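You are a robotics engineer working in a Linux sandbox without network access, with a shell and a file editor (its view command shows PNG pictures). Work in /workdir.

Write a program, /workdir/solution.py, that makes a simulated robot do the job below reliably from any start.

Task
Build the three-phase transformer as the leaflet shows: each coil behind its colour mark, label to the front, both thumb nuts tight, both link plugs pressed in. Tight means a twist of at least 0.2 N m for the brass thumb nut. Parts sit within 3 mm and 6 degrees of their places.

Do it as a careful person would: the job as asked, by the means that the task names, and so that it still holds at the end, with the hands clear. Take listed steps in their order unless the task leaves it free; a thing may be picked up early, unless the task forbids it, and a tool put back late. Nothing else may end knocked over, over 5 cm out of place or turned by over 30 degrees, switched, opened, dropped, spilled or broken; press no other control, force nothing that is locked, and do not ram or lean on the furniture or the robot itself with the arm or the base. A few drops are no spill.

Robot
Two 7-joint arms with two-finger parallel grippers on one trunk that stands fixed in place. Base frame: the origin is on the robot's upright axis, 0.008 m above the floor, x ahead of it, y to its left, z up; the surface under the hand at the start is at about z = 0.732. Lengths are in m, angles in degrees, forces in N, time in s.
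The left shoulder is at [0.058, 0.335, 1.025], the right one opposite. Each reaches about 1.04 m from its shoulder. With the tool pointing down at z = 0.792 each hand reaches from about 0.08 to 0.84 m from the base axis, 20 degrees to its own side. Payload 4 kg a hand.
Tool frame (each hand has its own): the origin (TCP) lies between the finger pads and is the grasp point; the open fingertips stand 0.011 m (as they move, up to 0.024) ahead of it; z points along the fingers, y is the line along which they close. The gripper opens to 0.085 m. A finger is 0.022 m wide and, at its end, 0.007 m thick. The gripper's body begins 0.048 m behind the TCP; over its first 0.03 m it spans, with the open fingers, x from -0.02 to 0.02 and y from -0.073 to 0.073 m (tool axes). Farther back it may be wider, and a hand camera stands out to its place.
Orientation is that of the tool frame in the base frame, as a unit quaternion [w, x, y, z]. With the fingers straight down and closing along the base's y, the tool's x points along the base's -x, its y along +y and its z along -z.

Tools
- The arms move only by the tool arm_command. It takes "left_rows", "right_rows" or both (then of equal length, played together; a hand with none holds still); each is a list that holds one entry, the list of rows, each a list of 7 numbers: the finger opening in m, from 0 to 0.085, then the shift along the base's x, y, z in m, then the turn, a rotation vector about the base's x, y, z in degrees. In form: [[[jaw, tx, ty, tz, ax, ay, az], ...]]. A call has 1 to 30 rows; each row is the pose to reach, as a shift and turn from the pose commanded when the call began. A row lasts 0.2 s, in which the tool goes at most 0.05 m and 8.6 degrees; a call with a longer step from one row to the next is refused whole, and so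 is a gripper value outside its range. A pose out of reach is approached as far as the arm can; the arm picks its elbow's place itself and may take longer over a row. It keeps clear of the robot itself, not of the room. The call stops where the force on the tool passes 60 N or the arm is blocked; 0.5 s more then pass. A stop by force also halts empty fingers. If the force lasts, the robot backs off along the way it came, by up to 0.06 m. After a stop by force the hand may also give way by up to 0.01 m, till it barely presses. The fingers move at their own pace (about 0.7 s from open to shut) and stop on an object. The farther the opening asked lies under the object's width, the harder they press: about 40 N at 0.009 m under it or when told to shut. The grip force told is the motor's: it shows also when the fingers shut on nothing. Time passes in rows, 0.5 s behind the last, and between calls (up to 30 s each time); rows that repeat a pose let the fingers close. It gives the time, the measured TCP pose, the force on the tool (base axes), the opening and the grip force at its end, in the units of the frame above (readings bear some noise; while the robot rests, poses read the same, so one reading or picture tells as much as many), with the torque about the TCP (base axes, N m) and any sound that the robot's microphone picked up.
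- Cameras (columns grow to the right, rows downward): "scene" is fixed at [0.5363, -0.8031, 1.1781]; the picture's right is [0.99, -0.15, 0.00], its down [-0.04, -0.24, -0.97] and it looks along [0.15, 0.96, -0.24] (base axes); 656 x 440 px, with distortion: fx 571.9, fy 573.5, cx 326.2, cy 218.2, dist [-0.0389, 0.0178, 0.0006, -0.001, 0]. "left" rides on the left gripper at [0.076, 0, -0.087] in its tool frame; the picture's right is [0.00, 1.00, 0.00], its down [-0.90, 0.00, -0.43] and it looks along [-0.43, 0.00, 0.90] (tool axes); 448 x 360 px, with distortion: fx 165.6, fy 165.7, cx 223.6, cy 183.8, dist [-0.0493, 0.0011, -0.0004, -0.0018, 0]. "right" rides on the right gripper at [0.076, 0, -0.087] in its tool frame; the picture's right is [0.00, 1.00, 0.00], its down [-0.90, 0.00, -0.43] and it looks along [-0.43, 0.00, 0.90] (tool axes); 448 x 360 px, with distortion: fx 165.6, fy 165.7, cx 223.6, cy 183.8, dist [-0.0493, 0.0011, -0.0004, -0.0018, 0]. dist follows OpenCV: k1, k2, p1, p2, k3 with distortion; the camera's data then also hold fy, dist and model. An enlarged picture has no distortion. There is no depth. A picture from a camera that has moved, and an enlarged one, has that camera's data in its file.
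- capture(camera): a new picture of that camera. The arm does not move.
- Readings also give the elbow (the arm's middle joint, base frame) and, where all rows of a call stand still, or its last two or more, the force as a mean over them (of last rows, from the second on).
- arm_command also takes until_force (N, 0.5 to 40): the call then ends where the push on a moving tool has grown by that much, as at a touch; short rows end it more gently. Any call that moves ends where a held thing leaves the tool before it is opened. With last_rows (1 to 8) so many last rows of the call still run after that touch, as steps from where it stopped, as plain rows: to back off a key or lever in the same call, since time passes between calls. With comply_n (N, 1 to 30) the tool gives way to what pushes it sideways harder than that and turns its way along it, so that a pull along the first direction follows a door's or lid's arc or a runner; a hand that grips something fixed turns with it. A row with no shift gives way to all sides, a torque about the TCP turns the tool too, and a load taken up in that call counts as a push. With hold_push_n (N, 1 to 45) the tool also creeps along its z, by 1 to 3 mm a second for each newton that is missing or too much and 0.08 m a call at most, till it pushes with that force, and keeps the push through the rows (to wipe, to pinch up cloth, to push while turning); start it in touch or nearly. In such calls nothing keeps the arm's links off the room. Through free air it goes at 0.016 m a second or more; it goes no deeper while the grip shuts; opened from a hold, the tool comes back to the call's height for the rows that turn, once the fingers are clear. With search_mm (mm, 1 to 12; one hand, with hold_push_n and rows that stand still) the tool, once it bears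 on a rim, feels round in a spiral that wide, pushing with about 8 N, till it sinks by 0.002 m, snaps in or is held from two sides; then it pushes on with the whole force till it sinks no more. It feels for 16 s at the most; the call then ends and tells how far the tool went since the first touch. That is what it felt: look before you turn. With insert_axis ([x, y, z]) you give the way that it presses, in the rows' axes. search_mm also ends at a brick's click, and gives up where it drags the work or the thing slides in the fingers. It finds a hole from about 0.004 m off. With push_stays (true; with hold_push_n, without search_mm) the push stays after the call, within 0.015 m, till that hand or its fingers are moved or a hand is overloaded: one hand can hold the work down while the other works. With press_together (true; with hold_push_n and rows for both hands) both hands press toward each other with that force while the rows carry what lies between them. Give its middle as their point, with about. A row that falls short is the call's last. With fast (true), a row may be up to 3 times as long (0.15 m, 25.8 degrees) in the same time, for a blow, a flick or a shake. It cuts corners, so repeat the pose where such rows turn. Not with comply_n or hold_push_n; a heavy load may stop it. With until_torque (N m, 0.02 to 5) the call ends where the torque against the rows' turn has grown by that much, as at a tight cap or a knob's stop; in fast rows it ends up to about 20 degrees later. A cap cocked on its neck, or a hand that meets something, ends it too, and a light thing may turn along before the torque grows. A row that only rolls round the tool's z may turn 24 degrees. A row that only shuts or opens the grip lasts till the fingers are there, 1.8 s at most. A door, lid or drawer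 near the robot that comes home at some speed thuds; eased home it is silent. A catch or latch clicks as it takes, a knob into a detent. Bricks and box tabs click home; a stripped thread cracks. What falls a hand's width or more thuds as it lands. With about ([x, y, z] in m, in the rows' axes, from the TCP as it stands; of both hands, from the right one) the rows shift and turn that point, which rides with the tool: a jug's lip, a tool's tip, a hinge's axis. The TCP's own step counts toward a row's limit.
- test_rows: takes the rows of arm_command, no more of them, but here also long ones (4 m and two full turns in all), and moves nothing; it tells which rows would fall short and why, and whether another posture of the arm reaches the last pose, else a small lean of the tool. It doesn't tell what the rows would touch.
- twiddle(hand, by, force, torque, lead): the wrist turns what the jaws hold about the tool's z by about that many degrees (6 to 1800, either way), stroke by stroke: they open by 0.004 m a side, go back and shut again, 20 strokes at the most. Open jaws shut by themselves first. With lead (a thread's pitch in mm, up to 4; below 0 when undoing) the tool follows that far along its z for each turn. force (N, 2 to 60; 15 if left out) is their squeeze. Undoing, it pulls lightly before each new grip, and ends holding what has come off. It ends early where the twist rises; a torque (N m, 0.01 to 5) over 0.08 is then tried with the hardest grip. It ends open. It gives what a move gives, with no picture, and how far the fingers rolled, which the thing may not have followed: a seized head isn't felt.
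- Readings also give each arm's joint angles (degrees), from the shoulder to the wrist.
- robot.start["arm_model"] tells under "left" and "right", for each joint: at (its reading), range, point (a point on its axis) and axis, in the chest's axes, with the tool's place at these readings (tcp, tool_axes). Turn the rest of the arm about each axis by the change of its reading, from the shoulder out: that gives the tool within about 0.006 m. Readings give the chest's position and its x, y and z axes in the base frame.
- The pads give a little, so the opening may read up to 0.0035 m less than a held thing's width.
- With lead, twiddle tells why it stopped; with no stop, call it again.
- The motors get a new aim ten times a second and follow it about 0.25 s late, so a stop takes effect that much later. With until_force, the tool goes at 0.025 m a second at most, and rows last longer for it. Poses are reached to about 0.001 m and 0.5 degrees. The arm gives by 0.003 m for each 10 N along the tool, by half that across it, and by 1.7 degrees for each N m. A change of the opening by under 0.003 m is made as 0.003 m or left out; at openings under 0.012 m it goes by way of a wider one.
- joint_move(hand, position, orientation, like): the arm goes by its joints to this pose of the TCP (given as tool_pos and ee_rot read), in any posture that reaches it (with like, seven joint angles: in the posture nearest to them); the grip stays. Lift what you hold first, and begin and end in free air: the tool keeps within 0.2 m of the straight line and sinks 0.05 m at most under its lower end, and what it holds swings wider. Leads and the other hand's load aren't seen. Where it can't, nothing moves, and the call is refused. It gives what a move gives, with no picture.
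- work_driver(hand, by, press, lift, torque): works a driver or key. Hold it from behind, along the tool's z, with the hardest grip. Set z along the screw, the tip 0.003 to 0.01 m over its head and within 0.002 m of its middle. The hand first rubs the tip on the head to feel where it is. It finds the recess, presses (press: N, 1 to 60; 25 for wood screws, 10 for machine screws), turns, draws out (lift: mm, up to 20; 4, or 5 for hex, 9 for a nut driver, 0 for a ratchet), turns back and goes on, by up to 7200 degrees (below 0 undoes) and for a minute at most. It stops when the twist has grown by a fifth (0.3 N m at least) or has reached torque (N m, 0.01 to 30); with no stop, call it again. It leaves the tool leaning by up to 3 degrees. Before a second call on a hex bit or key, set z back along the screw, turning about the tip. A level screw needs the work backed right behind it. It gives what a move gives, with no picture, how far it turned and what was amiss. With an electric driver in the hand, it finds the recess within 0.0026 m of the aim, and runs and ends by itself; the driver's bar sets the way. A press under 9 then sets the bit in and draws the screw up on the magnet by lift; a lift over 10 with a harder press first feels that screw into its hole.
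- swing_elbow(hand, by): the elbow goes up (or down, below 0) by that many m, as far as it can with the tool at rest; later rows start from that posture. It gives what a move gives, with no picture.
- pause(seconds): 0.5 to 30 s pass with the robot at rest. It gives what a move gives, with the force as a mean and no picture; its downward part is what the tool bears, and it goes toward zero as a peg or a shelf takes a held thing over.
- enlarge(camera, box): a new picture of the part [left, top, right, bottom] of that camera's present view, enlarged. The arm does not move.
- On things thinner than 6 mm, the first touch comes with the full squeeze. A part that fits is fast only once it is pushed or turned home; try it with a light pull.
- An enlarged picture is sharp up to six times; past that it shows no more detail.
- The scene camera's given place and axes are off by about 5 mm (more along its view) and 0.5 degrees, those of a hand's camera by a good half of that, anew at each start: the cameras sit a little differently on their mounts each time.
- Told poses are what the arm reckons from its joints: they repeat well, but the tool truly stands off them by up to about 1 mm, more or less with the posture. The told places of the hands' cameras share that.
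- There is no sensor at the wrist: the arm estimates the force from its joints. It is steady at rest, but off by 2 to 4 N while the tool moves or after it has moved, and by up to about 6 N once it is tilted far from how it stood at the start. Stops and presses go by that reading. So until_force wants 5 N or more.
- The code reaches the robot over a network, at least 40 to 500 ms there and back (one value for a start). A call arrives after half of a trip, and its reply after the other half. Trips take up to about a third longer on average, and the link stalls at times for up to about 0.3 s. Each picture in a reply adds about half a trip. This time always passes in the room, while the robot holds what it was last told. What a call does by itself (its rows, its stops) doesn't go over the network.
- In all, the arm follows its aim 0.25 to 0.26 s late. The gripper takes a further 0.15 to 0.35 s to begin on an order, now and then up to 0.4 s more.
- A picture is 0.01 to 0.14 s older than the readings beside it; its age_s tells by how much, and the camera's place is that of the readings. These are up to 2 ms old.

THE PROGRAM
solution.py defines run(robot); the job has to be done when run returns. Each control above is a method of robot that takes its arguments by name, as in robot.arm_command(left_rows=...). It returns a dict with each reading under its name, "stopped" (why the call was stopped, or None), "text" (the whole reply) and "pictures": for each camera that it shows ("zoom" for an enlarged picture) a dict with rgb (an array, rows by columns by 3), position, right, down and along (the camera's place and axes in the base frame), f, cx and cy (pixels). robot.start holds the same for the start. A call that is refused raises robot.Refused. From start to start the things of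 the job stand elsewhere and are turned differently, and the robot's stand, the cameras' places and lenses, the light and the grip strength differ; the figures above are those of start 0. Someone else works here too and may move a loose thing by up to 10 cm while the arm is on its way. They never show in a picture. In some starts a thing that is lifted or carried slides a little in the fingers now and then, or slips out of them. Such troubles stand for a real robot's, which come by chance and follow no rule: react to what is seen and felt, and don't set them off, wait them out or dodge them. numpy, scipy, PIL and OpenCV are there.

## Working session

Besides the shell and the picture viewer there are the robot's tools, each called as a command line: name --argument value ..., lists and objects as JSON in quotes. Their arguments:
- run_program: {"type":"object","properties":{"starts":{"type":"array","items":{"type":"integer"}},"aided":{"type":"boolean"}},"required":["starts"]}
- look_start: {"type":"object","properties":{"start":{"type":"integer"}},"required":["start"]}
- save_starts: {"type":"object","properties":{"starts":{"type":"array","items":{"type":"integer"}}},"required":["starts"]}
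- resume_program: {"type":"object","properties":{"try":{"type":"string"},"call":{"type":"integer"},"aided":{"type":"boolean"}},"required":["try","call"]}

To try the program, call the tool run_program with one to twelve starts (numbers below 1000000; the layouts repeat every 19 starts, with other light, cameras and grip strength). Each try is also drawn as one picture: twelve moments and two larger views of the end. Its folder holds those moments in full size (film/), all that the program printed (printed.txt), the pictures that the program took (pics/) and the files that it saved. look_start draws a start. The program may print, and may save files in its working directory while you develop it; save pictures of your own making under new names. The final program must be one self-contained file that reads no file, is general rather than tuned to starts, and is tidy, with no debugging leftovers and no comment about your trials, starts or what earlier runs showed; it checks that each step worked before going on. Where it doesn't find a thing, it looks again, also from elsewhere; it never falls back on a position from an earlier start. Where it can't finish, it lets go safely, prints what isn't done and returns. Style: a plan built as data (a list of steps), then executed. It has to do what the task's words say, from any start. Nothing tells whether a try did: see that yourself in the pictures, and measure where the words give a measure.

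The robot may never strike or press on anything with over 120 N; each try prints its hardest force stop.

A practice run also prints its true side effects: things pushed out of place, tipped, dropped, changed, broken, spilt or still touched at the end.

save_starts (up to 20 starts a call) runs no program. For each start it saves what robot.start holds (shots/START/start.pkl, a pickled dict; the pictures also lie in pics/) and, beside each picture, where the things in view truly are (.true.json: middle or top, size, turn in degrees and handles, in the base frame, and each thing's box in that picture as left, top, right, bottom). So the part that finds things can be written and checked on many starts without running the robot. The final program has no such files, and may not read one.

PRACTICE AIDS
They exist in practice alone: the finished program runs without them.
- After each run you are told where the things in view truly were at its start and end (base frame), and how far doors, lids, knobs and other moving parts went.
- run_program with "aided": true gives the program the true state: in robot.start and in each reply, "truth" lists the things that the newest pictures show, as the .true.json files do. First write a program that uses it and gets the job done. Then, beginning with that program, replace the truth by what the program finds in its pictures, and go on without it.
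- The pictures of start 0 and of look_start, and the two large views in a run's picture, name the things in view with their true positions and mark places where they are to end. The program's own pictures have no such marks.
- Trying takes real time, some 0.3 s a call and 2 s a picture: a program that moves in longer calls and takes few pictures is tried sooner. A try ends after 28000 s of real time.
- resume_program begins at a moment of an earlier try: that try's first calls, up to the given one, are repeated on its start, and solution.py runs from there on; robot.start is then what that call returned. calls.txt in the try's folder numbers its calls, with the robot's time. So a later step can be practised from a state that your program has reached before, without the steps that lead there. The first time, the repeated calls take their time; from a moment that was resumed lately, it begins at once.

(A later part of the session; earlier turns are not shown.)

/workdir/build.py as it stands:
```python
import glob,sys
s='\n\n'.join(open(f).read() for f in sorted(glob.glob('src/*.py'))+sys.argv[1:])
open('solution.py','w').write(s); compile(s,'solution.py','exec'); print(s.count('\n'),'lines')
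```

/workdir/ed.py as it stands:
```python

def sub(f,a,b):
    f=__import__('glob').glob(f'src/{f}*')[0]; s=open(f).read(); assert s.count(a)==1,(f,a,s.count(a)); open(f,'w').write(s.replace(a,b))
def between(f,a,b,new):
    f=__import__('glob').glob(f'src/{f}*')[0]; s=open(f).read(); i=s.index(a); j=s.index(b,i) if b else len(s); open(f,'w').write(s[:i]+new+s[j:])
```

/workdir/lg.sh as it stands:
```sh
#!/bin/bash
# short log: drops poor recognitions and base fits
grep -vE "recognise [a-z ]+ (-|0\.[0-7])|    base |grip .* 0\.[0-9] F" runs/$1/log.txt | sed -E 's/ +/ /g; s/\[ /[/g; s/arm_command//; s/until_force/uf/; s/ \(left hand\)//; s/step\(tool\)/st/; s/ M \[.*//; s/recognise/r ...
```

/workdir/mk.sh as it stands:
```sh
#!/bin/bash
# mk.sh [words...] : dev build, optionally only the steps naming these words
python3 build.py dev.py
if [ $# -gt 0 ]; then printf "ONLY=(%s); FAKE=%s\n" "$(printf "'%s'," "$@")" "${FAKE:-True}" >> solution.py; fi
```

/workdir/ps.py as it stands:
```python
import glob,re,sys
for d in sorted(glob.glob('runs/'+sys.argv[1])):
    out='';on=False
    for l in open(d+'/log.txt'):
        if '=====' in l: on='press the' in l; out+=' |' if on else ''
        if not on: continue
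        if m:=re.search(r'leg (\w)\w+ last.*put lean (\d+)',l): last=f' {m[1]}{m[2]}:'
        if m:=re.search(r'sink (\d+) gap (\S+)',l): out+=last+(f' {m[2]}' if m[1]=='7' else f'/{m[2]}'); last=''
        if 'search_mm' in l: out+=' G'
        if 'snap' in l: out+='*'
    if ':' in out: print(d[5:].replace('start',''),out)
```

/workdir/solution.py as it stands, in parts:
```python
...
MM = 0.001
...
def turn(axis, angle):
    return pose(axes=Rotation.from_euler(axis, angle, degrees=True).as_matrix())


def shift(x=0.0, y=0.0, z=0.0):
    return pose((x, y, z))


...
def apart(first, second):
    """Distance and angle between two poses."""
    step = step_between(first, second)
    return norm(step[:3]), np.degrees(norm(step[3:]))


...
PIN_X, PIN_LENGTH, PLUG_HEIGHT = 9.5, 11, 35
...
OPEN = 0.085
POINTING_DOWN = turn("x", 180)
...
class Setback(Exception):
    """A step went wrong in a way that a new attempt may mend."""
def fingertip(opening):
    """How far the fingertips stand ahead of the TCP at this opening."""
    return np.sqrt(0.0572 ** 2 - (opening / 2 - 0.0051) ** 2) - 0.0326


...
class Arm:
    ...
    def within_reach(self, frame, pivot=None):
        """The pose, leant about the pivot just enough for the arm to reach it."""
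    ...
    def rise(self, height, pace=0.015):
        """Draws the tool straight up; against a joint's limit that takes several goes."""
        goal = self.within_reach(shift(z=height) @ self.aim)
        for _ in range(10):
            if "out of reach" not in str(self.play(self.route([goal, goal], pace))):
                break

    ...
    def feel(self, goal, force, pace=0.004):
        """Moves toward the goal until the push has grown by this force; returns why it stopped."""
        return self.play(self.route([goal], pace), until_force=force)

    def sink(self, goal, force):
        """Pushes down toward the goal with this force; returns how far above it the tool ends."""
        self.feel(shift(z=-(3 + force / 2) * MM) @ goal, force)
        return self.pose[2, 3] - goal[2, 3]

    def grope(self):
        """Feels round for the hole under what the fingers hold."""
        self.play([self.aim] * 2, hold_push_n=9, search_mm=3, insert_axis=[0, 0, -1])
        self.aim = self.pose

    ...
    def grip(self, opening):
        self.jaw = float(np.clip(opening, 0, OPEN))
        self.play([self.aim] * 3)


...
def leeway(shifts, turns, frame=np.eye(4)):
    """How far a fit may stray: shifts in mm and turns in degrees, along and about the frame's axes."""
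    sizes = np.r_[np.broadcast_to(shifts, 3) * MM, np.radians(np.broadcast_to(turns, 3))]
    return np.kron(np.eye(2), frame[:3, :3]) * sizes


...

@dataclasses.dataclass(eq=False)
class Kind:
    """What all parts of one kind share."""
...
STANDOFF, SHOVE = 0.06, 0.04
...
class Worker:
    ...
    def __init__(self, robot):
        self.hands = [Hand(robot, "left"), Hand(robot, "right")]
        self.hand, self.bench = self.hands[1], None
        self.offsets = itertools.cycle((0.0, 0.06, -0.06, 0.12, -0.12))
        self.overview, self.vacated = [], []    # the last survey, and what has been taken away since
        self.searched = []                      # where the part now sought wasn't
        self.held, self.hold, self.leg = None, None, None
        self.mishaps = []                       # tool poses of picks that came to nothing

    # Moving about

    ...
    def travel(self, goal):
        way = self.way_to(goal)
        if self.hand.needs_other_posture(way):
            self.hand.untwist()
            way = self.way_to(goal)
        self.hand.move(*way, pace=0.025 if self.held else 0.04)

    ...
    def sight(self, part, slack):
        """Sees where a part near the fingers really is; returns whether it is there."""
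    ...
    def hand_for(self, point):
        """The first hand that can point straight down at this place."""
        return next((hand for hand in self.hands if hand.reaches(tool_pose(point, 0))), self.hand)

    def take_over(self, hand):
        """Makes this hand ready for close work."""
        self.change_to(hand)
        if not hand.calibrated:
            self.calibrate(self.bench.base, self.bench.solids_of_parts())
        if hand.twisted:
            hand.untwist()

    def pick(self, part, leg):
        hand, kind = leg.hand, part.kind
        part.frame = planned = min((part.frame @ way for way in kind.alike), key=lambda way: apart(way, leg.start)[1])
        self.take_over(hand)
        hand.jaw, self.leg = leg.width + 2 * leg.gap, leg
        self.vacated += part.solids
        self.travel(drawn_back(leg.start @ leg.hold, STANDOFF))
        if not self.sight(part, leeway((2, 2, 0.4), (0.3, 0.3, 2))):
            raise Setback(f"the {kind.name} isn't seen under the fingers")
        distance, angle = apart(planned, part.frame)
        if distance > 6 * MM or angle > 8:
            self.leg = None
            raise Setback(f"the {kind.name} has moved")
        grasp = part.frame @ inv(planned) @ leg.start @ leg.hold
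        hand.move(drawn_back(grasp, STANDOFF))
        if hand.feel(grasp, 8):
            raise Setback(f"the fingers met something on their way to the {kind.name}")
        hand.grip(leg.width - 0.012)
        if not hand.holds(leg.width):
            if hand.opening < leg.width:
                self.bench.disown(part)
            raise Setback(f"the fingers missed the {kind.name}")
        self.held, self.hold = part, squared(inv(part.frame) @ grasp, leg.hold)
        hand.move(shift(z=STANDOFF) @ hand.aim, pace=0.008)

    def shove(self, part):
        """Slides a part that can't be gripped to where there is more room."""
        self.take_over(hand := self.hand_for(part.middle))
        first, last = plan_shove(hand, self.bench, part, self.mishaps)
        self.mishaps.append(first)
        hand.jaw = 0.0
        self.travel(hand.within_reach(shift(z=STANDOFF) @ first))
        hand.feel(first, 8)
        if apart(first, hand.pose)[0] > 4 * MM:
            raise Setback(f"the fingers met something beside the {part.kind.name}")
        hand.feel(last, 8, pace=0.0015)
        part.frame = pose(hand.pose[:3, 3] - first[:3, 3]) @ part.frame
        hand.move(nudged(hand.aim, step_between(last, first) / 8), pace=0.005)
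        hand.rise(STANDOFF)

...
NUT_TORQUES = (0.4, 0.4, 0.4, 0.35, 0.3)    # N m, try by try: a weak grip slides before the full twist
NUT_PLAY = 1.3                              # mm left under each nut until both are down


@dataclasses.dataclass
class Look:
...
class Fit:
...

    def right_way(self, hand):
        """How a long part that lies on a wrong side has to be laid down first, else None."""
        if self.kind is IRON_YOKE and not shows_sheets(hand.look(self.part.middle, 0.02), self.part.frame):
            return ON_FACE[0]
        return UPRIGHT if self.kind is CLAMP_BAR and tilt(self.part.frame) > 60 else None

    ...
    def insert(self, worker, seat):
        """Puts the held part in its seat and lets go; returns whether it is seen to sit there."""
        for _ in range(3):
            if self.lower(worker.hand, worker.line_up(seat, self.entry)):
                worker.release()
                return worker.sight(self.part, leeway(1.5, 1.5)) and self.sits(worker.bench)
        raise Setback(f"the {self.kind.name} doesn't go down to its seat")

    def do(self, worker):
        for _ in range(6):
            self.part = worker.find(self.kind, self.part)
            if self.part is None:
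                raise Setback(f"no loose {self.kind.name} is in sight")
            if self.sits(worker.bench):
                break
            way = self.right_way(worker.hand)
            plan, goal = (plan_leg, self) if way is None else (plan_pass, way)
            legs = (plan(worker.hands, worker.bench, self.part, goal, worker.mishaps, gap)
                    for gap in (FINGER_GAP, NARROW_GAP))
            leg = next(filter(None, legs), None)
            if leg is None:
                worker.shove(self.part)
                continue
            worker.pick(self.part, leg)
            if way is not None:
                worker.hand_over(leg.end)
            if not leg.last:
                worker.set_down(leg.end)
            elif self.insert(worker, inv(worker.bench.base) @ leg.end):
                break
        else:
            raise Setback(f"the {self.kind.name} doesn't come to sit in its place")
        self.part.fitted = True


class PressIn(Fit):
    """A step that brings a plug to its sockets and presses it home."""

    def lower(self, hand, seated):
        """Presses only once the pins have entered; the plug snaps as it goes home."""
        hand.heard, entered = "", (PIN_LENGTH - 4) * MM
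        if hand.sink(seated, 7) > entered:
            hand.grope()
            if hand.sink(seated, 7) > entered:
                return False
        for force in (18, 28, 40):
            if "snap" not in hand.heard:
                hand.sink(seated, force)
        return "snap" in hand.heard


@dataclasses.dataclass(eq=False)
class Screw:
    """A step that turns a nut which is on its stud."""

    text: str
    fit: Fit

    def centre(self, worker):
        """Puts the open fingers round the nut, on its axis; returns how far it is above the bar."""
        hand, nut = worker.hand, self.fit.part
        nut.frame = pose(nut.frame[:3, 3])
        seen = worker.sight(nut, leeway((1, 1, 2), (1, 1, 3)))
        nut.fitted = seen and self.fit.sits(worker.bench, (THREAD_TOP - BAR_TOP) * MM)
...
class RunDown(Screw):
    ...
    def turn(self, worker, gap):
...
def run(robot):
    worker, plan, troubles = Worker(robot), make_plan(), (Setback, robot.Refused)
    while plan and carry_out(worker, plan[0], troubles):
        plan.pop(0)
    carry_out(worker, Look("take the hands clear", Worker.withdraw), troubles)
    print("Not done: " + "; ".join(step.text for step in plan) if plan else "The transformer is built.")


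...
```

View /workdir/tmp/a.png

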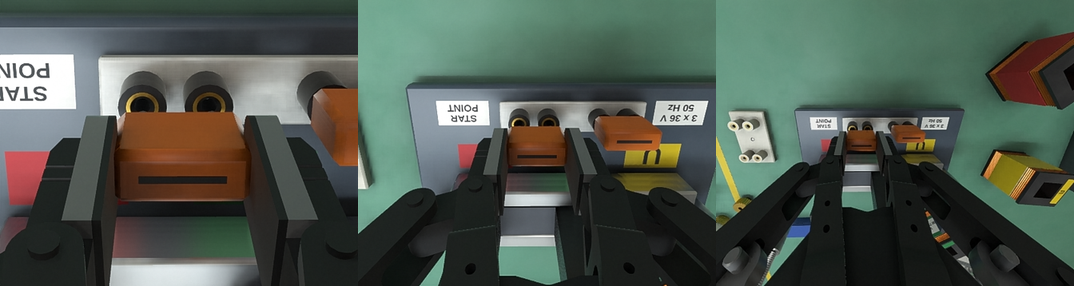

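```bash
cd /workdir && python3 - <<'E'
from ed import *
between('80','class PressIn(Fit):','@dataclasses.dataclass(eq=False)\nclass Screw','''class PressIn(Fit):
    """A step that brings a plug to its sockets and presses it home."""

    def lower(self, hand, seated):
        """Pushes harder only once the pins have entered; the plug snaps as it goes home."""
        hand.heard, entered = "", (PIN_LENGTH - 4) * MM
        if hand.sink(seated, 7) > entered:
            hand.grope()
        return all("snap" in hand.heard or hand.sink(seated, force) < entered for force in GRIP_PUSHES)

    def insert(self, worker, seat):
        """Where the grip hasn't brought the plug home, the shut fingers press on its top."""
        sits, hand = super().insert(worker, seat), worker.hand
        top = worker.bench.base @ self.seat @ shift(z=PLUG_HEIGHT * MM)
        if "snap" in hand.heard or apart(top, self.part.frame @ shift(z=PLUG_HEIGHT * MM))[0] > PIN_LENGTH * MM:
            return sits
        seated = hand.within_reach(top @ turn("z", -90) @ POINTING_DOWN @ shift(z=-fingertip(0)), top[:3, 3])
        hand.jaw = 0.0
        worker.travel(shift(z=0.02) @ seated)
        for force in TOP_PUSHES:
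            if "snap" not in hand.heard:
                hand.sink(seated, force)
        hand.rise(STANDOFF)
        hand.grip(OPEN / 2)
        return self.is_seen_to_sit(worker)


''')
sub('80','''                return worker.sight(self.part, leeway(1.5, 1.5)) and self.sits(worker.bench)
''','''                return self.is_seen_to_sit(worker)
''')
sub('80','''    def right_way(''','''    def is_seen_to_sit(self, worker):
        return worker.sight(self.part, leeway(1.5, 1.5)) and self.sits(worker.bench)

    def right_way(''')
sub('80','''until both are down
''','''until both are down
GRIP_PUSHES = (18, 28)                      # N, on a plug between the fingers
TOP_PUSHES = (25, 40)                       # N, on its top
''')
sub('70','''        self.mishaps = []                       # tool poses of picks that came to nothing
''','''        self.mishaps = []                       # tool poses of picks that came to nothing
        self.obstructed = 0                     # picks in a row that something was in the way of
''')
sub('70','''        if hand.feel(grasp, 8):
            raise Setback(f"the fingers met something on their way to the {kind.name}")
''','''        self.obstructed = self.obstructed + 1 if hand.feel(grasp, 8) else 0
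        if self.obstructed:
            raise Setback(f"the fingers met something on their way to the {kind.name}")
''')
sub('70','''        self.take_over(hand := self.hand_for(part.middle))
        first''','''        self.obstructed = 0
        self.take_over(hand := self.hand_for(part.middle))
        first''')
sub('80','            if leg is None:\n','            if leg is None or worker.obstructed > 1:\n')
sub('80','(Setback, robot.Refused)','(Setback, robot.Refused, ValueError, cv2.error)')
E
./mk.sh plug; echo "GRIP_PUSHES=(10,)" >> solution.py
```

```text
2118 lines
```

run_program --starts '[17,309,10,318,305]' --aided true

```text
start 17: the program ran to its end; ended at 815 s after 417 calls; force stops 0; side effects: none; picture: runs/039_start17/film.png
truly, at the start (base frame, m): yellow coil middle [0.749, 0.332, 0.776], turned 164.0 degrees; green coil middle [0.86, 0.212, 0.776], turned -60.0 degrees; red coil middle [0.601, 0.32, 0.776], turned -144.0 degrees; iron yoke middle [0.731, 0.442, 0.762], turned 0.0 degrees; clamp bar middle [0.835, 0.021, 0.757], turned -99.0 degrees; brass thumb nut middle [0.723, -0.044, 0.758], turned -105.0 degrees; link plug middle [0.602, -0.045, 0.776], turned -101.0 degrees; brass thumb nut middle [0.746, -0.122, 0.758], turned -74.0 degrees; link plug middle [0.651, -0.055, 0.776], turned -101.0 degrees; green terminal block middle [0.572, -0.155, 0.765], turned -95.0 degrees; orange plug-in relay middle [0.559, -0.22, 0.77], turned -107.0 degrees; orange terminal block middle [0.642, -0.168, 0.765], turned -108.0 degrees; blue plug-in relay middle [0.63, -0.233, 0.77], turned -96.0 degrees; blue plug-in relay middle [0.548, -0.282, 0.77], turned -93.0 degrees; fuse cartridge middle [0.714, -0.183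, 0.775], turned -101.0 degrees; orange plug-in relay middle [0.618, -0.296, 0.77], turned -111.0 degrees
truly, at the end (base frame, m): yellow coil middle [0.749, 0.332, 0.776], turned 164.0 degrees; green coil middle [0.86, 0.212, 0.776], turned -60.0 degrees; red coil middle [0.601, 0.32, 0.776], turned -144.0 degrees; iron yoke middle [0.731, 0.442, 0.762], turned 0.0 degrees; clamp bar middle [0.835, 0.021, 0.757], turned -99.0 degrees; brass thumb nut middle [0.723, -0.044, 0.758], turned -105.0 degrees; link plug middle [0.641, 0.163, 0.786], turned -101.0 degrees; brass thumb nut middle [0.746, -0.122, 0.758], turned -74.0 degrees; link plug middle [0.631, 0.11, 0.786], turned 79.0 degrees; green practice plug middle [0.349, 0.663, 0.756], turned -11.0 degrees; blue plug-in relay middle [0.548, -0.282, 0.77], turned -93.0 degrees; orange plug-in relay middle [0.618, -0.296, 0.77], turned -111.0 degrees; orange plug-in relay middle [0.559, -0.22, 0.77], turned -107.0 degrees
[417 p132 t815] PRINT The transformer is built. | setbacks 0 real 831

start 309: the program ran to its end; ended at 304 s after 151 calls; force stops 0; side effects: none; picture: runs/039_start309/film.png
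truly, at the start (base frame, m): yellow coil middle [0.648, 0.367, 0.761], turned -102.0 degrees; green coil middle [0.764, 0.365, 0.761], turned -118.0 degrees; red coil middle [0.421, 0.316, 0.761], turned -52.0 degrees; iron yoke middle [0.788, 0.461, 0.747], turned -152.0 degrees; clamp bar middle [0.712, 0.201, 0.742], turned -92.0 degrees; brass thumb nut middle [0.686, 0.057, 0.743], turned -96.0 degrees; link plug middle [0.529, -0.013, 0.761], turned -92.0 degrees; brass thumb nut middle [0.684, -0.012, 0.743], turned -98.0 degrees; link plug middle [0.606, -0.008, 0.747], turned 54.0 degrees; green terminal block middle [0.515, -0.125, 0.75], turned -86.0 degrees; orange plug-in relay middle [0.512, -0.191, 0.755], turned -98.0 degrees; orange terminal block middle [0.587, -0.128, 0.75], turned -99.0 degrees; blue plug-in relay middle [0.51, -0.255, 0.755], turned -84.0 degrees; blue plug-in relay middle [0.584, -0.194, 0.755], turned -87.0 degrees; transformer base middle [0.587, 0.17, 0.802], turned -92.0 degrees; fuse cartridge middle [0.66, -0.133, 0.76], turned -92.0 degrees
truly, at the end (base frame, m): yellow coil middle [0.648, 0.367, 0.761], turned -102.0 degrees; green coil middle [0.764, 0.365, 0.761], turned -118.0 degrees; red coil middle [0.421, 0.316, 0.761], turned -52.0 degrees; iron yoke middle [0.788, 0.461, 0.747], turned -152.0 degrees; clamp bar middle [0.712, 0.201, 0.742], turned -92.0 degrees; brass thumb nut middle [0.686, 0.057, 0.743], turned -96.0 degrees; link plug middle [0.538, 0.199, 0.772], turned 88.0 degrees; brass thumb nut middle [0.684, -0.012, 0.743], turned -98.0 degrees; link plug middle [0.536, 0.145, 0.771], turned 88.0 degrees; green practice plug middle [0.176, 0.651, 0.741], turned -2.0 degrees; blue plug-in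 relay middle [0.51, -0.255, 0.755], turned -84.0 degrees; orange plug-in relay middle [0.582, -0.258, 0.755], turned -102.0 degrees
[151 p44 t304] PRINT The transformer is built. | setbacks 0 real 335

start 10: the program ran to its end; ended at 399 s after 209 calls; force stops 0; side effects: none; picture: runs/039_start10/film.png
truly, at the start (base frame, m): yellow coil middle [0.76, 0.231, 0.776], turned -94.0 degrees; green coil middle [0.843, 0.172, 0.776], turned -106.0 degrees; red coil middle [0.522, 0.184, 0.776], turned -102.0 degrees; iron yoke middle [0.508, 0.043, 0.762], turned 113.0 degrees; clamp bar middle [0.834, 0.011, 0.757], turned -120.0 degrees; brass thumb nut middle [0.714, -0.1, 0.758], turned 178.0 degrees; link plug middle [0.589, -0.093, 0.776], turned -104.0 degrees; brass thumb nut middle [0.753, -0.148, 0.758], turned -76.0 degrees; link plug middle [0.672, -0.115, 0.758], turned -100.0 degrees; orange plug-in relay middle [0.536, -0.264, 0.77], turned -110.0 degrees; green terminal block middle [0.552, -0.2, 0.765], turned -98.0 degrees; blue plug-in relay middle [0.521, -0.327, 0.77], turned -96.0 degrees; blue plug-in relay middle [0.606, -0.282, 0.77], turned -99.0 degrees; orange terminal block middle [0.622, -0.218, 0.765], turned -111.0 degrees; orange plug-in relay middle [0.591, -0.344, 0.77], turned -114.0 degrees; fuse cartridge middle [0.692, -0.237, 0.775], turned -104.0 degrees
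truly, at the end (base frame, m): yellow coil middle [0.76, 0.231, 0.776], turned -94.0 degrees; green coil middle [0.843, 0.172, 0.776], turned -106.0 degrees; red coil middle [0.522, 0.184, 0.776], turned -102.0 degrees; iron yoke middle [0.508, 0.043, 0.762], turned 113.0 degrees; clamp bar middle [0.834, 0.011, 0.757], turned -120.0 degrees; brass thumb nut middle [0.714, -0.1, 0.758], turned 178.0 degrees; link plug middle [0.639, 0.113, 0.786], turned -104.0 degrees; brass thumb nut middle [0.753, -0.148, 0.758], turned -76.0 degrees; link plug middle [0.626, 0.06, 0.786], turned 76.0 degrees; green practice plug middle [0.376, 0.628, 0.756], turned -14.0 degrees; blue plug-in relay middle [0.521, -0.327, 0.77], turned -96.0 degrees; orange plug-in relay middle [0.591, -0.344, 0.77], turned -114.0 degrees; orange plug-in relay middle [0.536, -0.264, 0.77], turned -110.0 degrees; blue plug-in relay middle [0.606, -0.282, 0.77], turned -99.0 degrees; fuse cartridge middle [0.662, -0.361, 0.775], turned -104.0 degrees
[209 p57 t399] PRINT The transformer is built. | setbacks 1 real 404

start 318: the program ran to its end; ended at 398 s after 196 calls; force stops 0; side effects: none; picture: runs/039_start318/film.png
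truly, at the start (base frame, m): yellow coil middle [0.671, 0.582, 0.76], turned -75.0 degrees; green coil middle [0.745, 0.603, 0.76], turned -158.0 degrees; red coil middle [0.548, 0.532, 0.76], turned 12.0 degrees; iron yoke middle [0.671, 0.754, 0.746], turned -31.0 degrees; clamp bar middle [0.833, 0.459, 0.742], turned 109.0 degrees; brass thumb nut middle [0.81, 0.302, 0.742], turned -132.0 degrees; link plug middle [0.682, 0.175, 0.749], turned 69.0 degrees; brass thumb nut middle [0.825, 0.19, 0.742], turned -71.0 degrees; link plug middle [0.715, 0.199, 0.761], turned -80.0 degrees; green terminal block middle [0.675, 0.078, 0.749], turned -74.0 degrees; orange plug-in relay middle [0.686, 0.013, 0.755], turned -86.0 degrees; blue plug-in relay middle [0.696, -0.05, 0.755], turned -72.0 degrees
truly, at the end (base frame, m): yellow coil middle [0.671, 0.582, 0.76], turned -75.0 degrees; green coil middle [0.745, 0.603, 0.76], turned -158.0 degrees; red coil middle [0.548, 0.532, 0.76], turned 12.0 degrees; iron yoke middle [0.671, 0.754, 0.746], turned -31.0 degrees; clamp bar middle [0.833, 0.459, 0.742], turned 109.0 degrees; brass thumb nut middle [0.81, 0.302, 0.742], turned -132.0 degrees; link plug middle [0.64, 0.346, 0.771], turned -80.0 degrees; brass thumb nut middle [0.825, 0.19, 0.742], turned -71.0 degrees; link plug middle [0.631, 0.4, 0.771], turned -80.0 degrees; green practice plug middle [0.185, 0.769, 0.74], turned 10.0 degrees
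[196 p56 t397] PRINT The transformer is built. | setbacks 0 real 413

start 305: the program ran to its end; ended at 214 s after 123 calls; force stops 0; side effects: none; picture: runs/039_start305/film.png
truly, at the start (base frame, m): yellow coil middle [0.565, 0.49, 0.768], turned -94.0 degrees; green coil middle [0.657, 0.499, 0.768], turned -124.0 degrees; red coil middle [0.456, 0.418, 0.768], turned -103.0 degrees; iron yoke middle [0.577, 0.649, 0.754], turned 105.0 degrees; clamp bar middle [0.708, 0.245, 0.749], turned -95.0 degrees; brass thumb nut middle [0.618, 0.068, 0.75], turned 151.0 degrees; link plug middle [0.513, 0.058, 0.768], turned -87.0 degrees; brass thumb nut middle [0.715, 0.044, 0.75], turned -89.0 degrees; link plug middle [0.563, 0.061, 0.768], turned -87.0 degrees; green terminal block middle [0.509, -0.055, 0.757], turned -81.0 degrees; orange plug-in relay middle [0.513, -0.121, 0.762], turned -93.0 degrees; blue plug-in relay middle [0.517, -0.185, 0.762], turned -79.0 degrees; orange terminal block middle [0.581, -0.051, 0.757], turned -94.0 degrees; blue plug-in relay middle [0.585, -0.117, 0.762], turned -82.0 degrees; orange plug-in relay middle [0.588, -0.181, 0.762], turned -97.0 degrees; fuse cartridge middle [0.654, -0.049, 0.767], turned -87.0 degrees
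truly, at the end (base frame, m): yellow coil middle [0.565, 0.49, 0.768], turned -94.0 degrees; green coil middle [0.657, 0.499, 0.768], turned -124.0 degrees; red coil middle [0.456, 0.418, 0.768], turned -103.0 degrees; iron yoke middle [0.577, 0.649, 0.754], turned 105.0 degrees; clamp bar middle [0.708, 0.245, 0.749], turned -95.0 degrees; brass thumb nut middle [0.618, 0.068, 0.75], turned 151.0 degrees; link plug middle [0.501, 0.269, 0.778], turned 93.0 degrees; brass thumb nut middle [0.715, 0.044, 0.75], turned -89.0 degrees; link plug middle [0.504, 0.216, 0.778], turned -87.0 degrees; transformer base middle [0.552, 0.246, 0.809], turned -87.0 degrees; green practice plug middle [0.098, 0.685, 0.748], turned 3.0 degrees
[123 p36 t214] PRINT The transformer is built. | setbacks 0 real 234
```

```bash
cd /workdir && ls && python3 ps.py '039_*' 2>&1 | head -40 && ./lg.sh 039_start17 160 | head -120
```

```text
bf.py
br.py
build.py
dev.py
dims.py
dims_base.py
dims_f.py
dims_nut.py
dims_parts.py
dims_plug.py
dist.py
drop.py
ed.py
ev.sh
lay.py
lg.sh
mk.sh
mont.py
off.py
pics
pp.sh
ps.py
rg.sh
roll.py
runs
sb.sh
sec.sh
sheet.py
shots
solution.py
src
src_v1
src_v2
src_v3
start0
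t1.py
t10.py
t11.py
t12.py
t13.py
t14.py
t15.py
t2.py
t3.py
t4.py
t5.py
t6.py
t7.py
t8.py
t9.py
t_torque.py
tight.py
tmp
tq.py
tri.py
xlib.py
039_10  | l38: 5.9/5.0*/-0.3 | l30: 8.8 G/5.9/5.3*/-0.3
039_17  | l0: 8.1 G/7.5 8.2 G/7.5 10.2 G/5.6/4.6/4.3 l0: 8.7 G/5.7/5.2/4.2 l0: 7.6 G/6.2/5.1/5.0 l0: 7.8 G/7.5 8.7 G/5.9/4.8/4.2 l0: 9.2 G/8.2 10.0 G/3.6/5.3/4.1 l0: 9.1 G/6.1/4.1*/-0.8 | l15: 8.4 G/5.2/4.7/4.4 l0: 8.8 G/7.7 8.8 G/5.9/4.6*/-0.7
039_305  | l0: 9.2 G/6.0/3.7*/-0.2 | l15: 9.1 G/6.1/3.5*/-0.6
039_309  | l0: 9.7 G*/1.0 | l38: 8.1 G/5.4/4.6*/-0.5
039_318  | l15: 7.9 G/5.1/4.3*/0.0 | l38: 7.5 G/4.1/4.9/4.4 l0: 8.4 G/6.1/4.7*/-0.2
[0 p0 t0] ===== find the transformer base
[21 p6 t26] survey
[39 p12 t50] mount left [-5.32, 1.64, 4.94, 0.1, 0.25, 0.02] base [684.7 127.6 748.7] -100.6 0.08
[39 p12 t50] ===== skip
[39 p12 t50] ===== find the plugs' holder
[45 p14 t60] rec plug holder 1.27 col 0.68 at [626. -49.7 758.1] yaw 170 tilt 0
[45 p14 t60] ===== press the left plug in
[51 p16 t67] rec plug 1.71 col 0.77 err [-0.3 0.2 -0.8] dyaw 0 tilt 0/0
[51 p16 t67] rec plug 1.84 col 0.88 err [-0.3 0.9 -0.5] dyaw -180 tilt 0/0
[51 p16 t67] rec plug 1.84 col 0.88 err [-0.3 0.9 -0.5] dyaw 0 tilt 0/0
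[51 p16 t67] rec plug 1.71 col 0.77 err [-0.3 0.2 -0.8] dyaw 0 tilt 0/0
[51 p16 t67] leg left last tips [-0. -0. 13.] w 0.031 | pick lean 0 roll 24 tipped 180 | put lean 0 roll -174 4.3s
[54 p17 t94] fol plug 1.85 col 0.90 st [-0. 0.2 -0.1 0.1 -0.1 0.1] err [-0.4 0. -0.7] dyaw -180 tilt 0/0
[57 p17 t102] grip 19.0 -> 30.7 39.5 F [0.4 -0.5 2.2]
[63 p19 t112] fol plug 1.63 col 0.73 st [-0.2 0.1 -0. -0.1 -0.3 -0. ] err [-0.5 0.2 -0. ] dyaw -180 tilt 0/0
[65 p20 t116]  {'uf': 15} | stop: None | [640.6 163.2 819.8] F [-1.2, 0.8, -0.2]
[67 p22 t116] fol plug 1.63 col 0.73 st [0. 0. 0.1 -0. 0.3 0. ] err [-1.3 0.5 -0.3] dyaw -180 tilt 0/0
[69 p23 t119]  {'uf': 15} | stop: None | [640.7 163.2 820.1] F [-1.1, 0.6, -0.2]
[70 p23 t121]  {'uf': 7} | stop: row 4: TOUCH | [640.3 162.9 813.1] F [0.8, -0.2, 0.6]
[70 p23 t121] sink 7 gap 8.1 [0.8 -0.2 0.6]
[71 p23 t128]  {'hold_push_n': 9, 'search_mm': 3, 'insert_axis': [0, 0, -1]} | stop: row 2: it sank and bears again, or is held from two sides | {'the left tool
[72 p23 t130]  {'uf': 10} | stop: row 3: TOUCH | [639.4 163.1 812.5] F [0.6, -1.0, 2.1]
[72 p23 t130] sink 10 gap 7.5 [0.6 -1. 2.1]
[76 p25 t132] fol plug 1.68 col 0.74 st [-0.1 -0. -0. 0.1 -0.3 0. ] err [-0.9 0.4 -0.2] dyaw 180 tilt 0/1
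[78 p26 t136]  {'uf': 15} | stop: None | [640.4 163. 820.3] F [-0.4, 1.1, 0.5]
[80 p28 t136] fol plug 1.64 col 0.73 st [0.1 0. 0.1 -0. 0.3 0. ] err [-0.6 0.4 -0. ] dyaw 180 tilt 0/0
[82 p29 t139]  {'uf': 15} | stop: None | [640.5 163. 820.4] F [-0.5, 0.9, 0.7]
[83 p29 t140]  {'uf': 7} | stop: row 4: TOUCH | [640.2 162.8 813.2] F [0.9, 2.2, -0.1]
[83 p29 t140] sink 7 gap 8.2 [0.9 2.2 -0.1]
[84 p29 t148]  {'hold_push_n': 9, 'search_mm': 3, 'insert_axis': [0, 0, -1]} | stop: row 2: it sank and bears again, or is held from two sides | {'the left tool
[85 p29 t149]  {'uf': 10} | stop: row 3: TOUCH | [639.4 163. 812.5] F [-0.7, 0.6, 2.5]
[85 p29 t149] sink 10 gap 7.5 [-0.7 0.6 2.5]
[89 p31 t152] fol plug 1.66 col 0.74 st [-0. 0. -0.2 0. -0.2 -0.1] err [-0.8 0.4 -0.5] dyaw -180 tilt 0/1
[91 p32 t155]  {'uf': 15} | stop: None | [641.1 163.4 819.5] F [-2.0, 1.0, 0.9]
[93 p34 t155] fol plug 1.61 col 0.73 st [-0. -0. 0.1 0. 0.4 0.2] err [-1. 0.2 -0.9] dyaw -180 tilt 1/1
[95 p35 t158]  {'uf': 15} | stop: None | [640.7 162.8 820.4] F [0.4, 2.0, -0.9]
[96 p35 t160]  {'uf': 7} | stop: row 4: TOUCH | [640.5 162.7 815. ] F [-3.8, 1.9, 0.4]
[96 p35 t160] sink 7 gap 10.2 [-3.8 1.9 0.4]
[97 p35 t177]  {'hold_push_n': 9, 'search_mm': 3, 'insert_axis': [0, 0, -1]} | stop: None | {'the left tool went since the first touch': [-0.001, 0.0008, -0.003
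[98 p35 t178]  {'uf': 10} | stop: row 3: TOUCH | [639.7 163.2 810.4] F [-1.2, 0.6, 0.7]
[98 p35 t178] sink 10 gap 5.6 [-1.2 0.6 0.7]
[101 p36 t182] fol plug 1.85 col 0.90 st [-0.2 0.3 -0.2 0. 0.7 -1. ] err [-0.5 0.4 -0.6] dyaw -180 tilt 0/0
[101 p36 t182] sits False [0. 0. 6.1 0.3 -0.3 -0.1]
[104 p36 t188]  {'uf': 25} | stop: row 9: TOUCH | [641.3 162.4 831.7] F [0.0, -1.2, 1.7]
[104 p36 t188] sink 25 gap 4.6 [0. -1.2 1.7]
[105 p36 t191]  {'uf': 40} | stop: row 7: TOUCH | [642.8 164.5 831.4] F [-0.3, 0.7, 4.5]
[105 p36 t191] sink 40 gap 4.3 [-0.3 0.7 4.5]
[108 p37 t194] fol plug 1.85 col 0.90 st [-0.9 -0.1 1.1 -0.6 3.7 -0.2] err [-0.6 0.1 -0.7] dyaw -180 tilt 3/3
[108 p37 t194] sits False [0. -0.2 5. -3.4 0.2 0. ]
[115 p39 t205] rec plug 1.52 col 0.77 err [0.5 0. -1.7] dyaw -180 tilt 0/3
[115 p39 t205] sits False [-0.1 2. 4.1 0. -0.1 -0. ]
[115 p39 t205] leg left last tips [-0. -0. 13.] w 0.031 | pick lean 0 roll 6 tipped 180 | put lean 0 roll -174 2.5s
[118 p40 t218] fol plug 1.87 col 0.89 st [-0.9 0. -0.9 0.5 -3.7 0.1] err [-0.3 0.2 -0.8] dyaw 0 tilt 4/3
[121 p40 t226] grip 19.0 -> 30.7 39.8 F [-1.2 1.5 2.1]
[127 p42 t236] fol plug 1.68 col 0.73 st [0.4 0.1 0.3 -0.1 -0.2 -0.1] err [-0.4 0.4 -0.2] dyaw 0 tilt 0/0
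[129 p43 t240]  {'uf': 15} | stop: None | [641.4 162.9 820.4] F [0.3, 0.8, -0.4]
[131 p45 t240] fol plug 1.69 col 0.73 st [-0.1 0. 0.2 0. 0.3 0.1] err [-1.1 0.3 -0.6] dyaw 0 tilt 0/0
[133 p46 t243]  {'uf': 15} | stop: None | [641.3 162.9 820.3] F [0.1, 0.7, -0.5]
[134 p46 t244]  {'uf': 7} | stop: row 4: TOUCH | [640.6 163.2 814.1] F [-1.1, 1.2, 0.1]
[134 p46 t244] sink 7 gap 8.7 [-1.1 1.2 0.1]
[135 p46 t254]  {'hold_push_n': 9, 'search_mm': 3, 'insert_axis': [0, 0, -1]} | stop: row 2: it sank and bears again, or is held from two sides | {'the left too
[136 p46 t255]  {'uf': 10} | stop: row 3: TOUCH | [641.2 162.5 811.1] F [-0.5, 1.1, -3.0]
[136 p46 t255] sink 10 gap 5.7 [-0.5 1.1 -3. ]
[139 p47 t259] fol plug 1.85 col 0.89 st [0.2 0.2 -0.2 -0.2 0.2 0.1] err [-0.5 -0.2 -0.4] dyaw 0 tilt 1/1
[139 p47 t259] sits False [0.4 -0.2 6.4 -0.8 0. 0. ]
[142 p47 t265]  {'uf': 25} | stop: row 10: TOUCH | [641.8 163.2 832.3] F [-0.6, 1.0, 1.6]
[142 p47 t265] sink 25 gap 5.2 [-0.6 1. 1.6]
[143 p47 t268]  {'uf': 40} | stop: None | [642.9 162.7 831.3] F [-6.7, 6.7, 38.1]
[143 p47 t268] sink 40 gap 4.2 [-6.7 6.7 38.1]
[146 p48 t271] fol plug 1.86 col 0.89 st [0.4 0. 1.7 -0.3 -0.9 0.1] err [-0.8 -0.1 -0. ] dyaw 0 tilt 0/0
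[146 p48 t271] sits False [0.3 -0.3 4.7 0.1 0.3 -0. ]
[153 p50 t282] rec plug 1.61 col 0.77 err [-0.7 0.3 -0.8] dyaw 0 tilt 0/0
[153 p50 t282] sits False [0. -0.2 3.9 0. -0.1 -0.2]
[153 p50 t282] leg left last tips [-0. -0. 13.] w 0.031 | pick lean 0 roll 6 tipped 180 | put lean 0 roll -174 2.6s
[156 p51 t295] fol plug 1.82 col 0.89 st [0.1 0.2 -0.6 0.5 -0.1 -0.2] err [-0.6 0.1 -0.2] dyaw -180 tilt 0/0
[159 p51 t303] grip 19.0 -> 30.7 39.7 F [-1.2 2.9 1.3]
[165 p53 t314] fol plug 1.66 col 0.73 st [0.4 0.1 0.3 -0.1 -0.4 0. ] err [-0.5 -0.3 -0.9] dyaw 180 tilt 0/0
[167 p54 t318]  {'uf': 15} | stop: None | [640.4 162.5 819.8] F [0.4, 1.2, 1.2]
[169 p56 t318] fol plug 1.69 col 0.73 st [-0.1 0. 0.2 -0. 0.3 0. ] err [-0.8 0.5 -0.9] dyaw 180 tilt 1/1
[171 p57 t321]  {'uf': 15} | stop: None | [640.4 162.9 820. ] F [-1.1, 0.1, 3.8]
[172 p57 t323]  {'uf': 7} | stop: row 5: TOUCH | [640.5 162.9 812.8] F [-0.2, 2.2, 0.6]
[172 p57 t323] sink 7 gap 7.6 [-0.2 2.2 0.6]
[173 p57 t330]  {'hold_push_n': 9, 'search_mm': 3, 'insert_axis': [0, 0, -1]} | stop: row 2: it sank and bears again, or is held from two sides | {'the left too
[174 p57 t331]  {'uf': 10} | stop: row 4: TOUCH | [640. 162.9 811.4] F [0.4, -0.5, -1.8]
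[174 p57 t331] sink 10 gap 6.2 [0.4 -0.5 -1.8]
[177 p58 t335] fol plug 1.85 col 0.89 st [0.1 0.1 0.1 0.1 0.4 0. ] err [-1. 0.1 -0.3] dyaw -180 tilt 1/1
[177 p58 t335] sits False [0.4 -0.3 6.4 0.7 -0.2 -0.1]
[180 p58 t341]  {'uf': 25} | stop: row 10: TOUCH | [642.4 161.6 832.2] F [-1.6, -0.1, 3.8]
[180 p58 t341] sink 25 gap 5.1 [-1.6 -0.1 3.8]
[181 p58 t344]  {'uf': 40} | stop: row 8: TOUCH | [643.6 162.1 832.1] F [-1.0, 0.1, 3.9]
[181 p58 t344] sink 40 gap 5.0 [-1. 0.1 3.9]
[184 p59 t347] fol plug 1.84 col 0.89 st [-1.7 0.1 0.7 -0.7 5. -0.2] err [-0.3 0.9 -0.1] dyaw -179 tilt 4/4
[184 p59 t347] sits False [0. -0.1 5.7 -4.3 0.5 0.2]
[191 p61 t358] rec plug 1.53 col 0.77 err [-0.3 1. -0.3] dyaw -180 tilt 4/4
[191 p61 t358] rec plug 1.26 col 0.73 err [-0.5 -7.3 4.3] dyaw 37 tilt 90/4
[191 p61 t358] sits False [-0. 0. 5.5 -3.9 0.4 -0. ]
[191 p61 t358] leg left last tips [-0. -0. 13.] w 0.031 | pick lean 4 roll 6 tipped 180 | put lean 0 roll -174 2.3s
[194 p62 t368] fol plug 1.85 col 0.89 st [-0.1 -0.1 -0.1 -0.1 -0.5 -0. ] err [-0.4 1.1 -0.2] dyaw 0 tilt 4/4
[197 p62 t376] grip 19.0 -> 30.7 39.6 F [0.1 -0.2 1.8]
[203 p64 t386] fol plug 1.68 col 0.73 st [0.1 0. 0. 0.2 -0.3 0. ] err [-0.7 0.4 -0.8] dyaw -0 tilt 0/0
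[205 p65 t390]  {'uf': 15} | stop: None | [640.5 163.1 819.7] F [-0.7, 1.0, 1.9]
[207 p67 t390] fol plug 1.65 col 0.73 st [0. -0. -0. 0. 0.1 -0.1] err [-0.4 0.2 -0.2] dyaw -0 tilt 0/0
[209 p68 t393]  {'uf': 15} | stop: None | [640.6 163. 820. ] F [-0.7, 1.0, 1.8]
[210 p68 t395]  {'uf': 7} | stop: row 5: TOUCH | [640.4 162.7 812.7] F [-0.3, -0.1, 0.7]
[210 p68 t395] sink 7 gap 7.8 [-0.3 -0.1 0.7]
[211 p68 t402]  {'hold_push_n': 9, 'search_mm': 3, 'insert_axis': [0, 0, -1]} | stop: row 2: it sank and bears again, or is held from two sides | {'the left too
[212 p68 t403]  {'uf': 10} | stop: row 3: TOUCH | [639.7 162.9 812.4] F [-2.6, 0.1, 1.9]
[212 p68 t403] sink 10 gap 7.5 [-2.6 0.1 1.9]
[216 p70 t406] fol plug 1.69 col 0.73 st [-0. 0. -0.1 -0.1 -0.1 -0. ] err [-0.7 0.4 -0. ] dyaw -0 tilt 0/1
[218 p71 t410]  {'uf': 15} | stop: None | [641.8 163.4 819.6] F [-1.5, 1.4, 2.8]
[220 p73 t410] fol plug 1.68 col 0.73 st [0. -0. 0. 0. 0.1 -0.1] err [-0.5 0.2 -0.5] dyaw 0 tilt 0/0
[222 p74 t413]  {'uf': 15} | stop: None | [640.8 163.4 820.9] F [0.2, 2.0, 1.4]
[223 p74 t414]  {'uf': 7} | stop: row 4: TOUCH | [640.3 163.1 813.6] F [-1.0, 1.1, 2.3]
[223 p74 t414] sink 7 gap 8.7 [-1. 1.1 2.3]
[224 p74 t430]  {'hold_push_n': 9, 'search_mm': 3, 'insert_axis': [0, 0, -1]} | stop: row 2: it sank and bears again, or is held from two sides | {'the left too
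[225 p74 t432]  {'uf': 10} | stop: row 3: TOUCH | [639.9 162.1 810.8] F [0.5, 1.1, 1.5]
[225 p74 t432] sink 10 gap 5.9 [0.5 1.1 1.5]
[228 p75 t435] fol plug 1.84 col 0.89 st [-0.1 0.4 0.1 0.1 0.3 1.1] err [-0.8 -0.2 -0.5] dyaw 0 tilt 1/1
[228 p75 t435] sits False [0.4 -0.1 6.3 0.5 0.6 -0.1]
[231 p75 t442]  {'uf': 25} | stop: row 9: TOUCH | [641.6 163. 831.9] F [-1.6, -0.9, 2.1]
```

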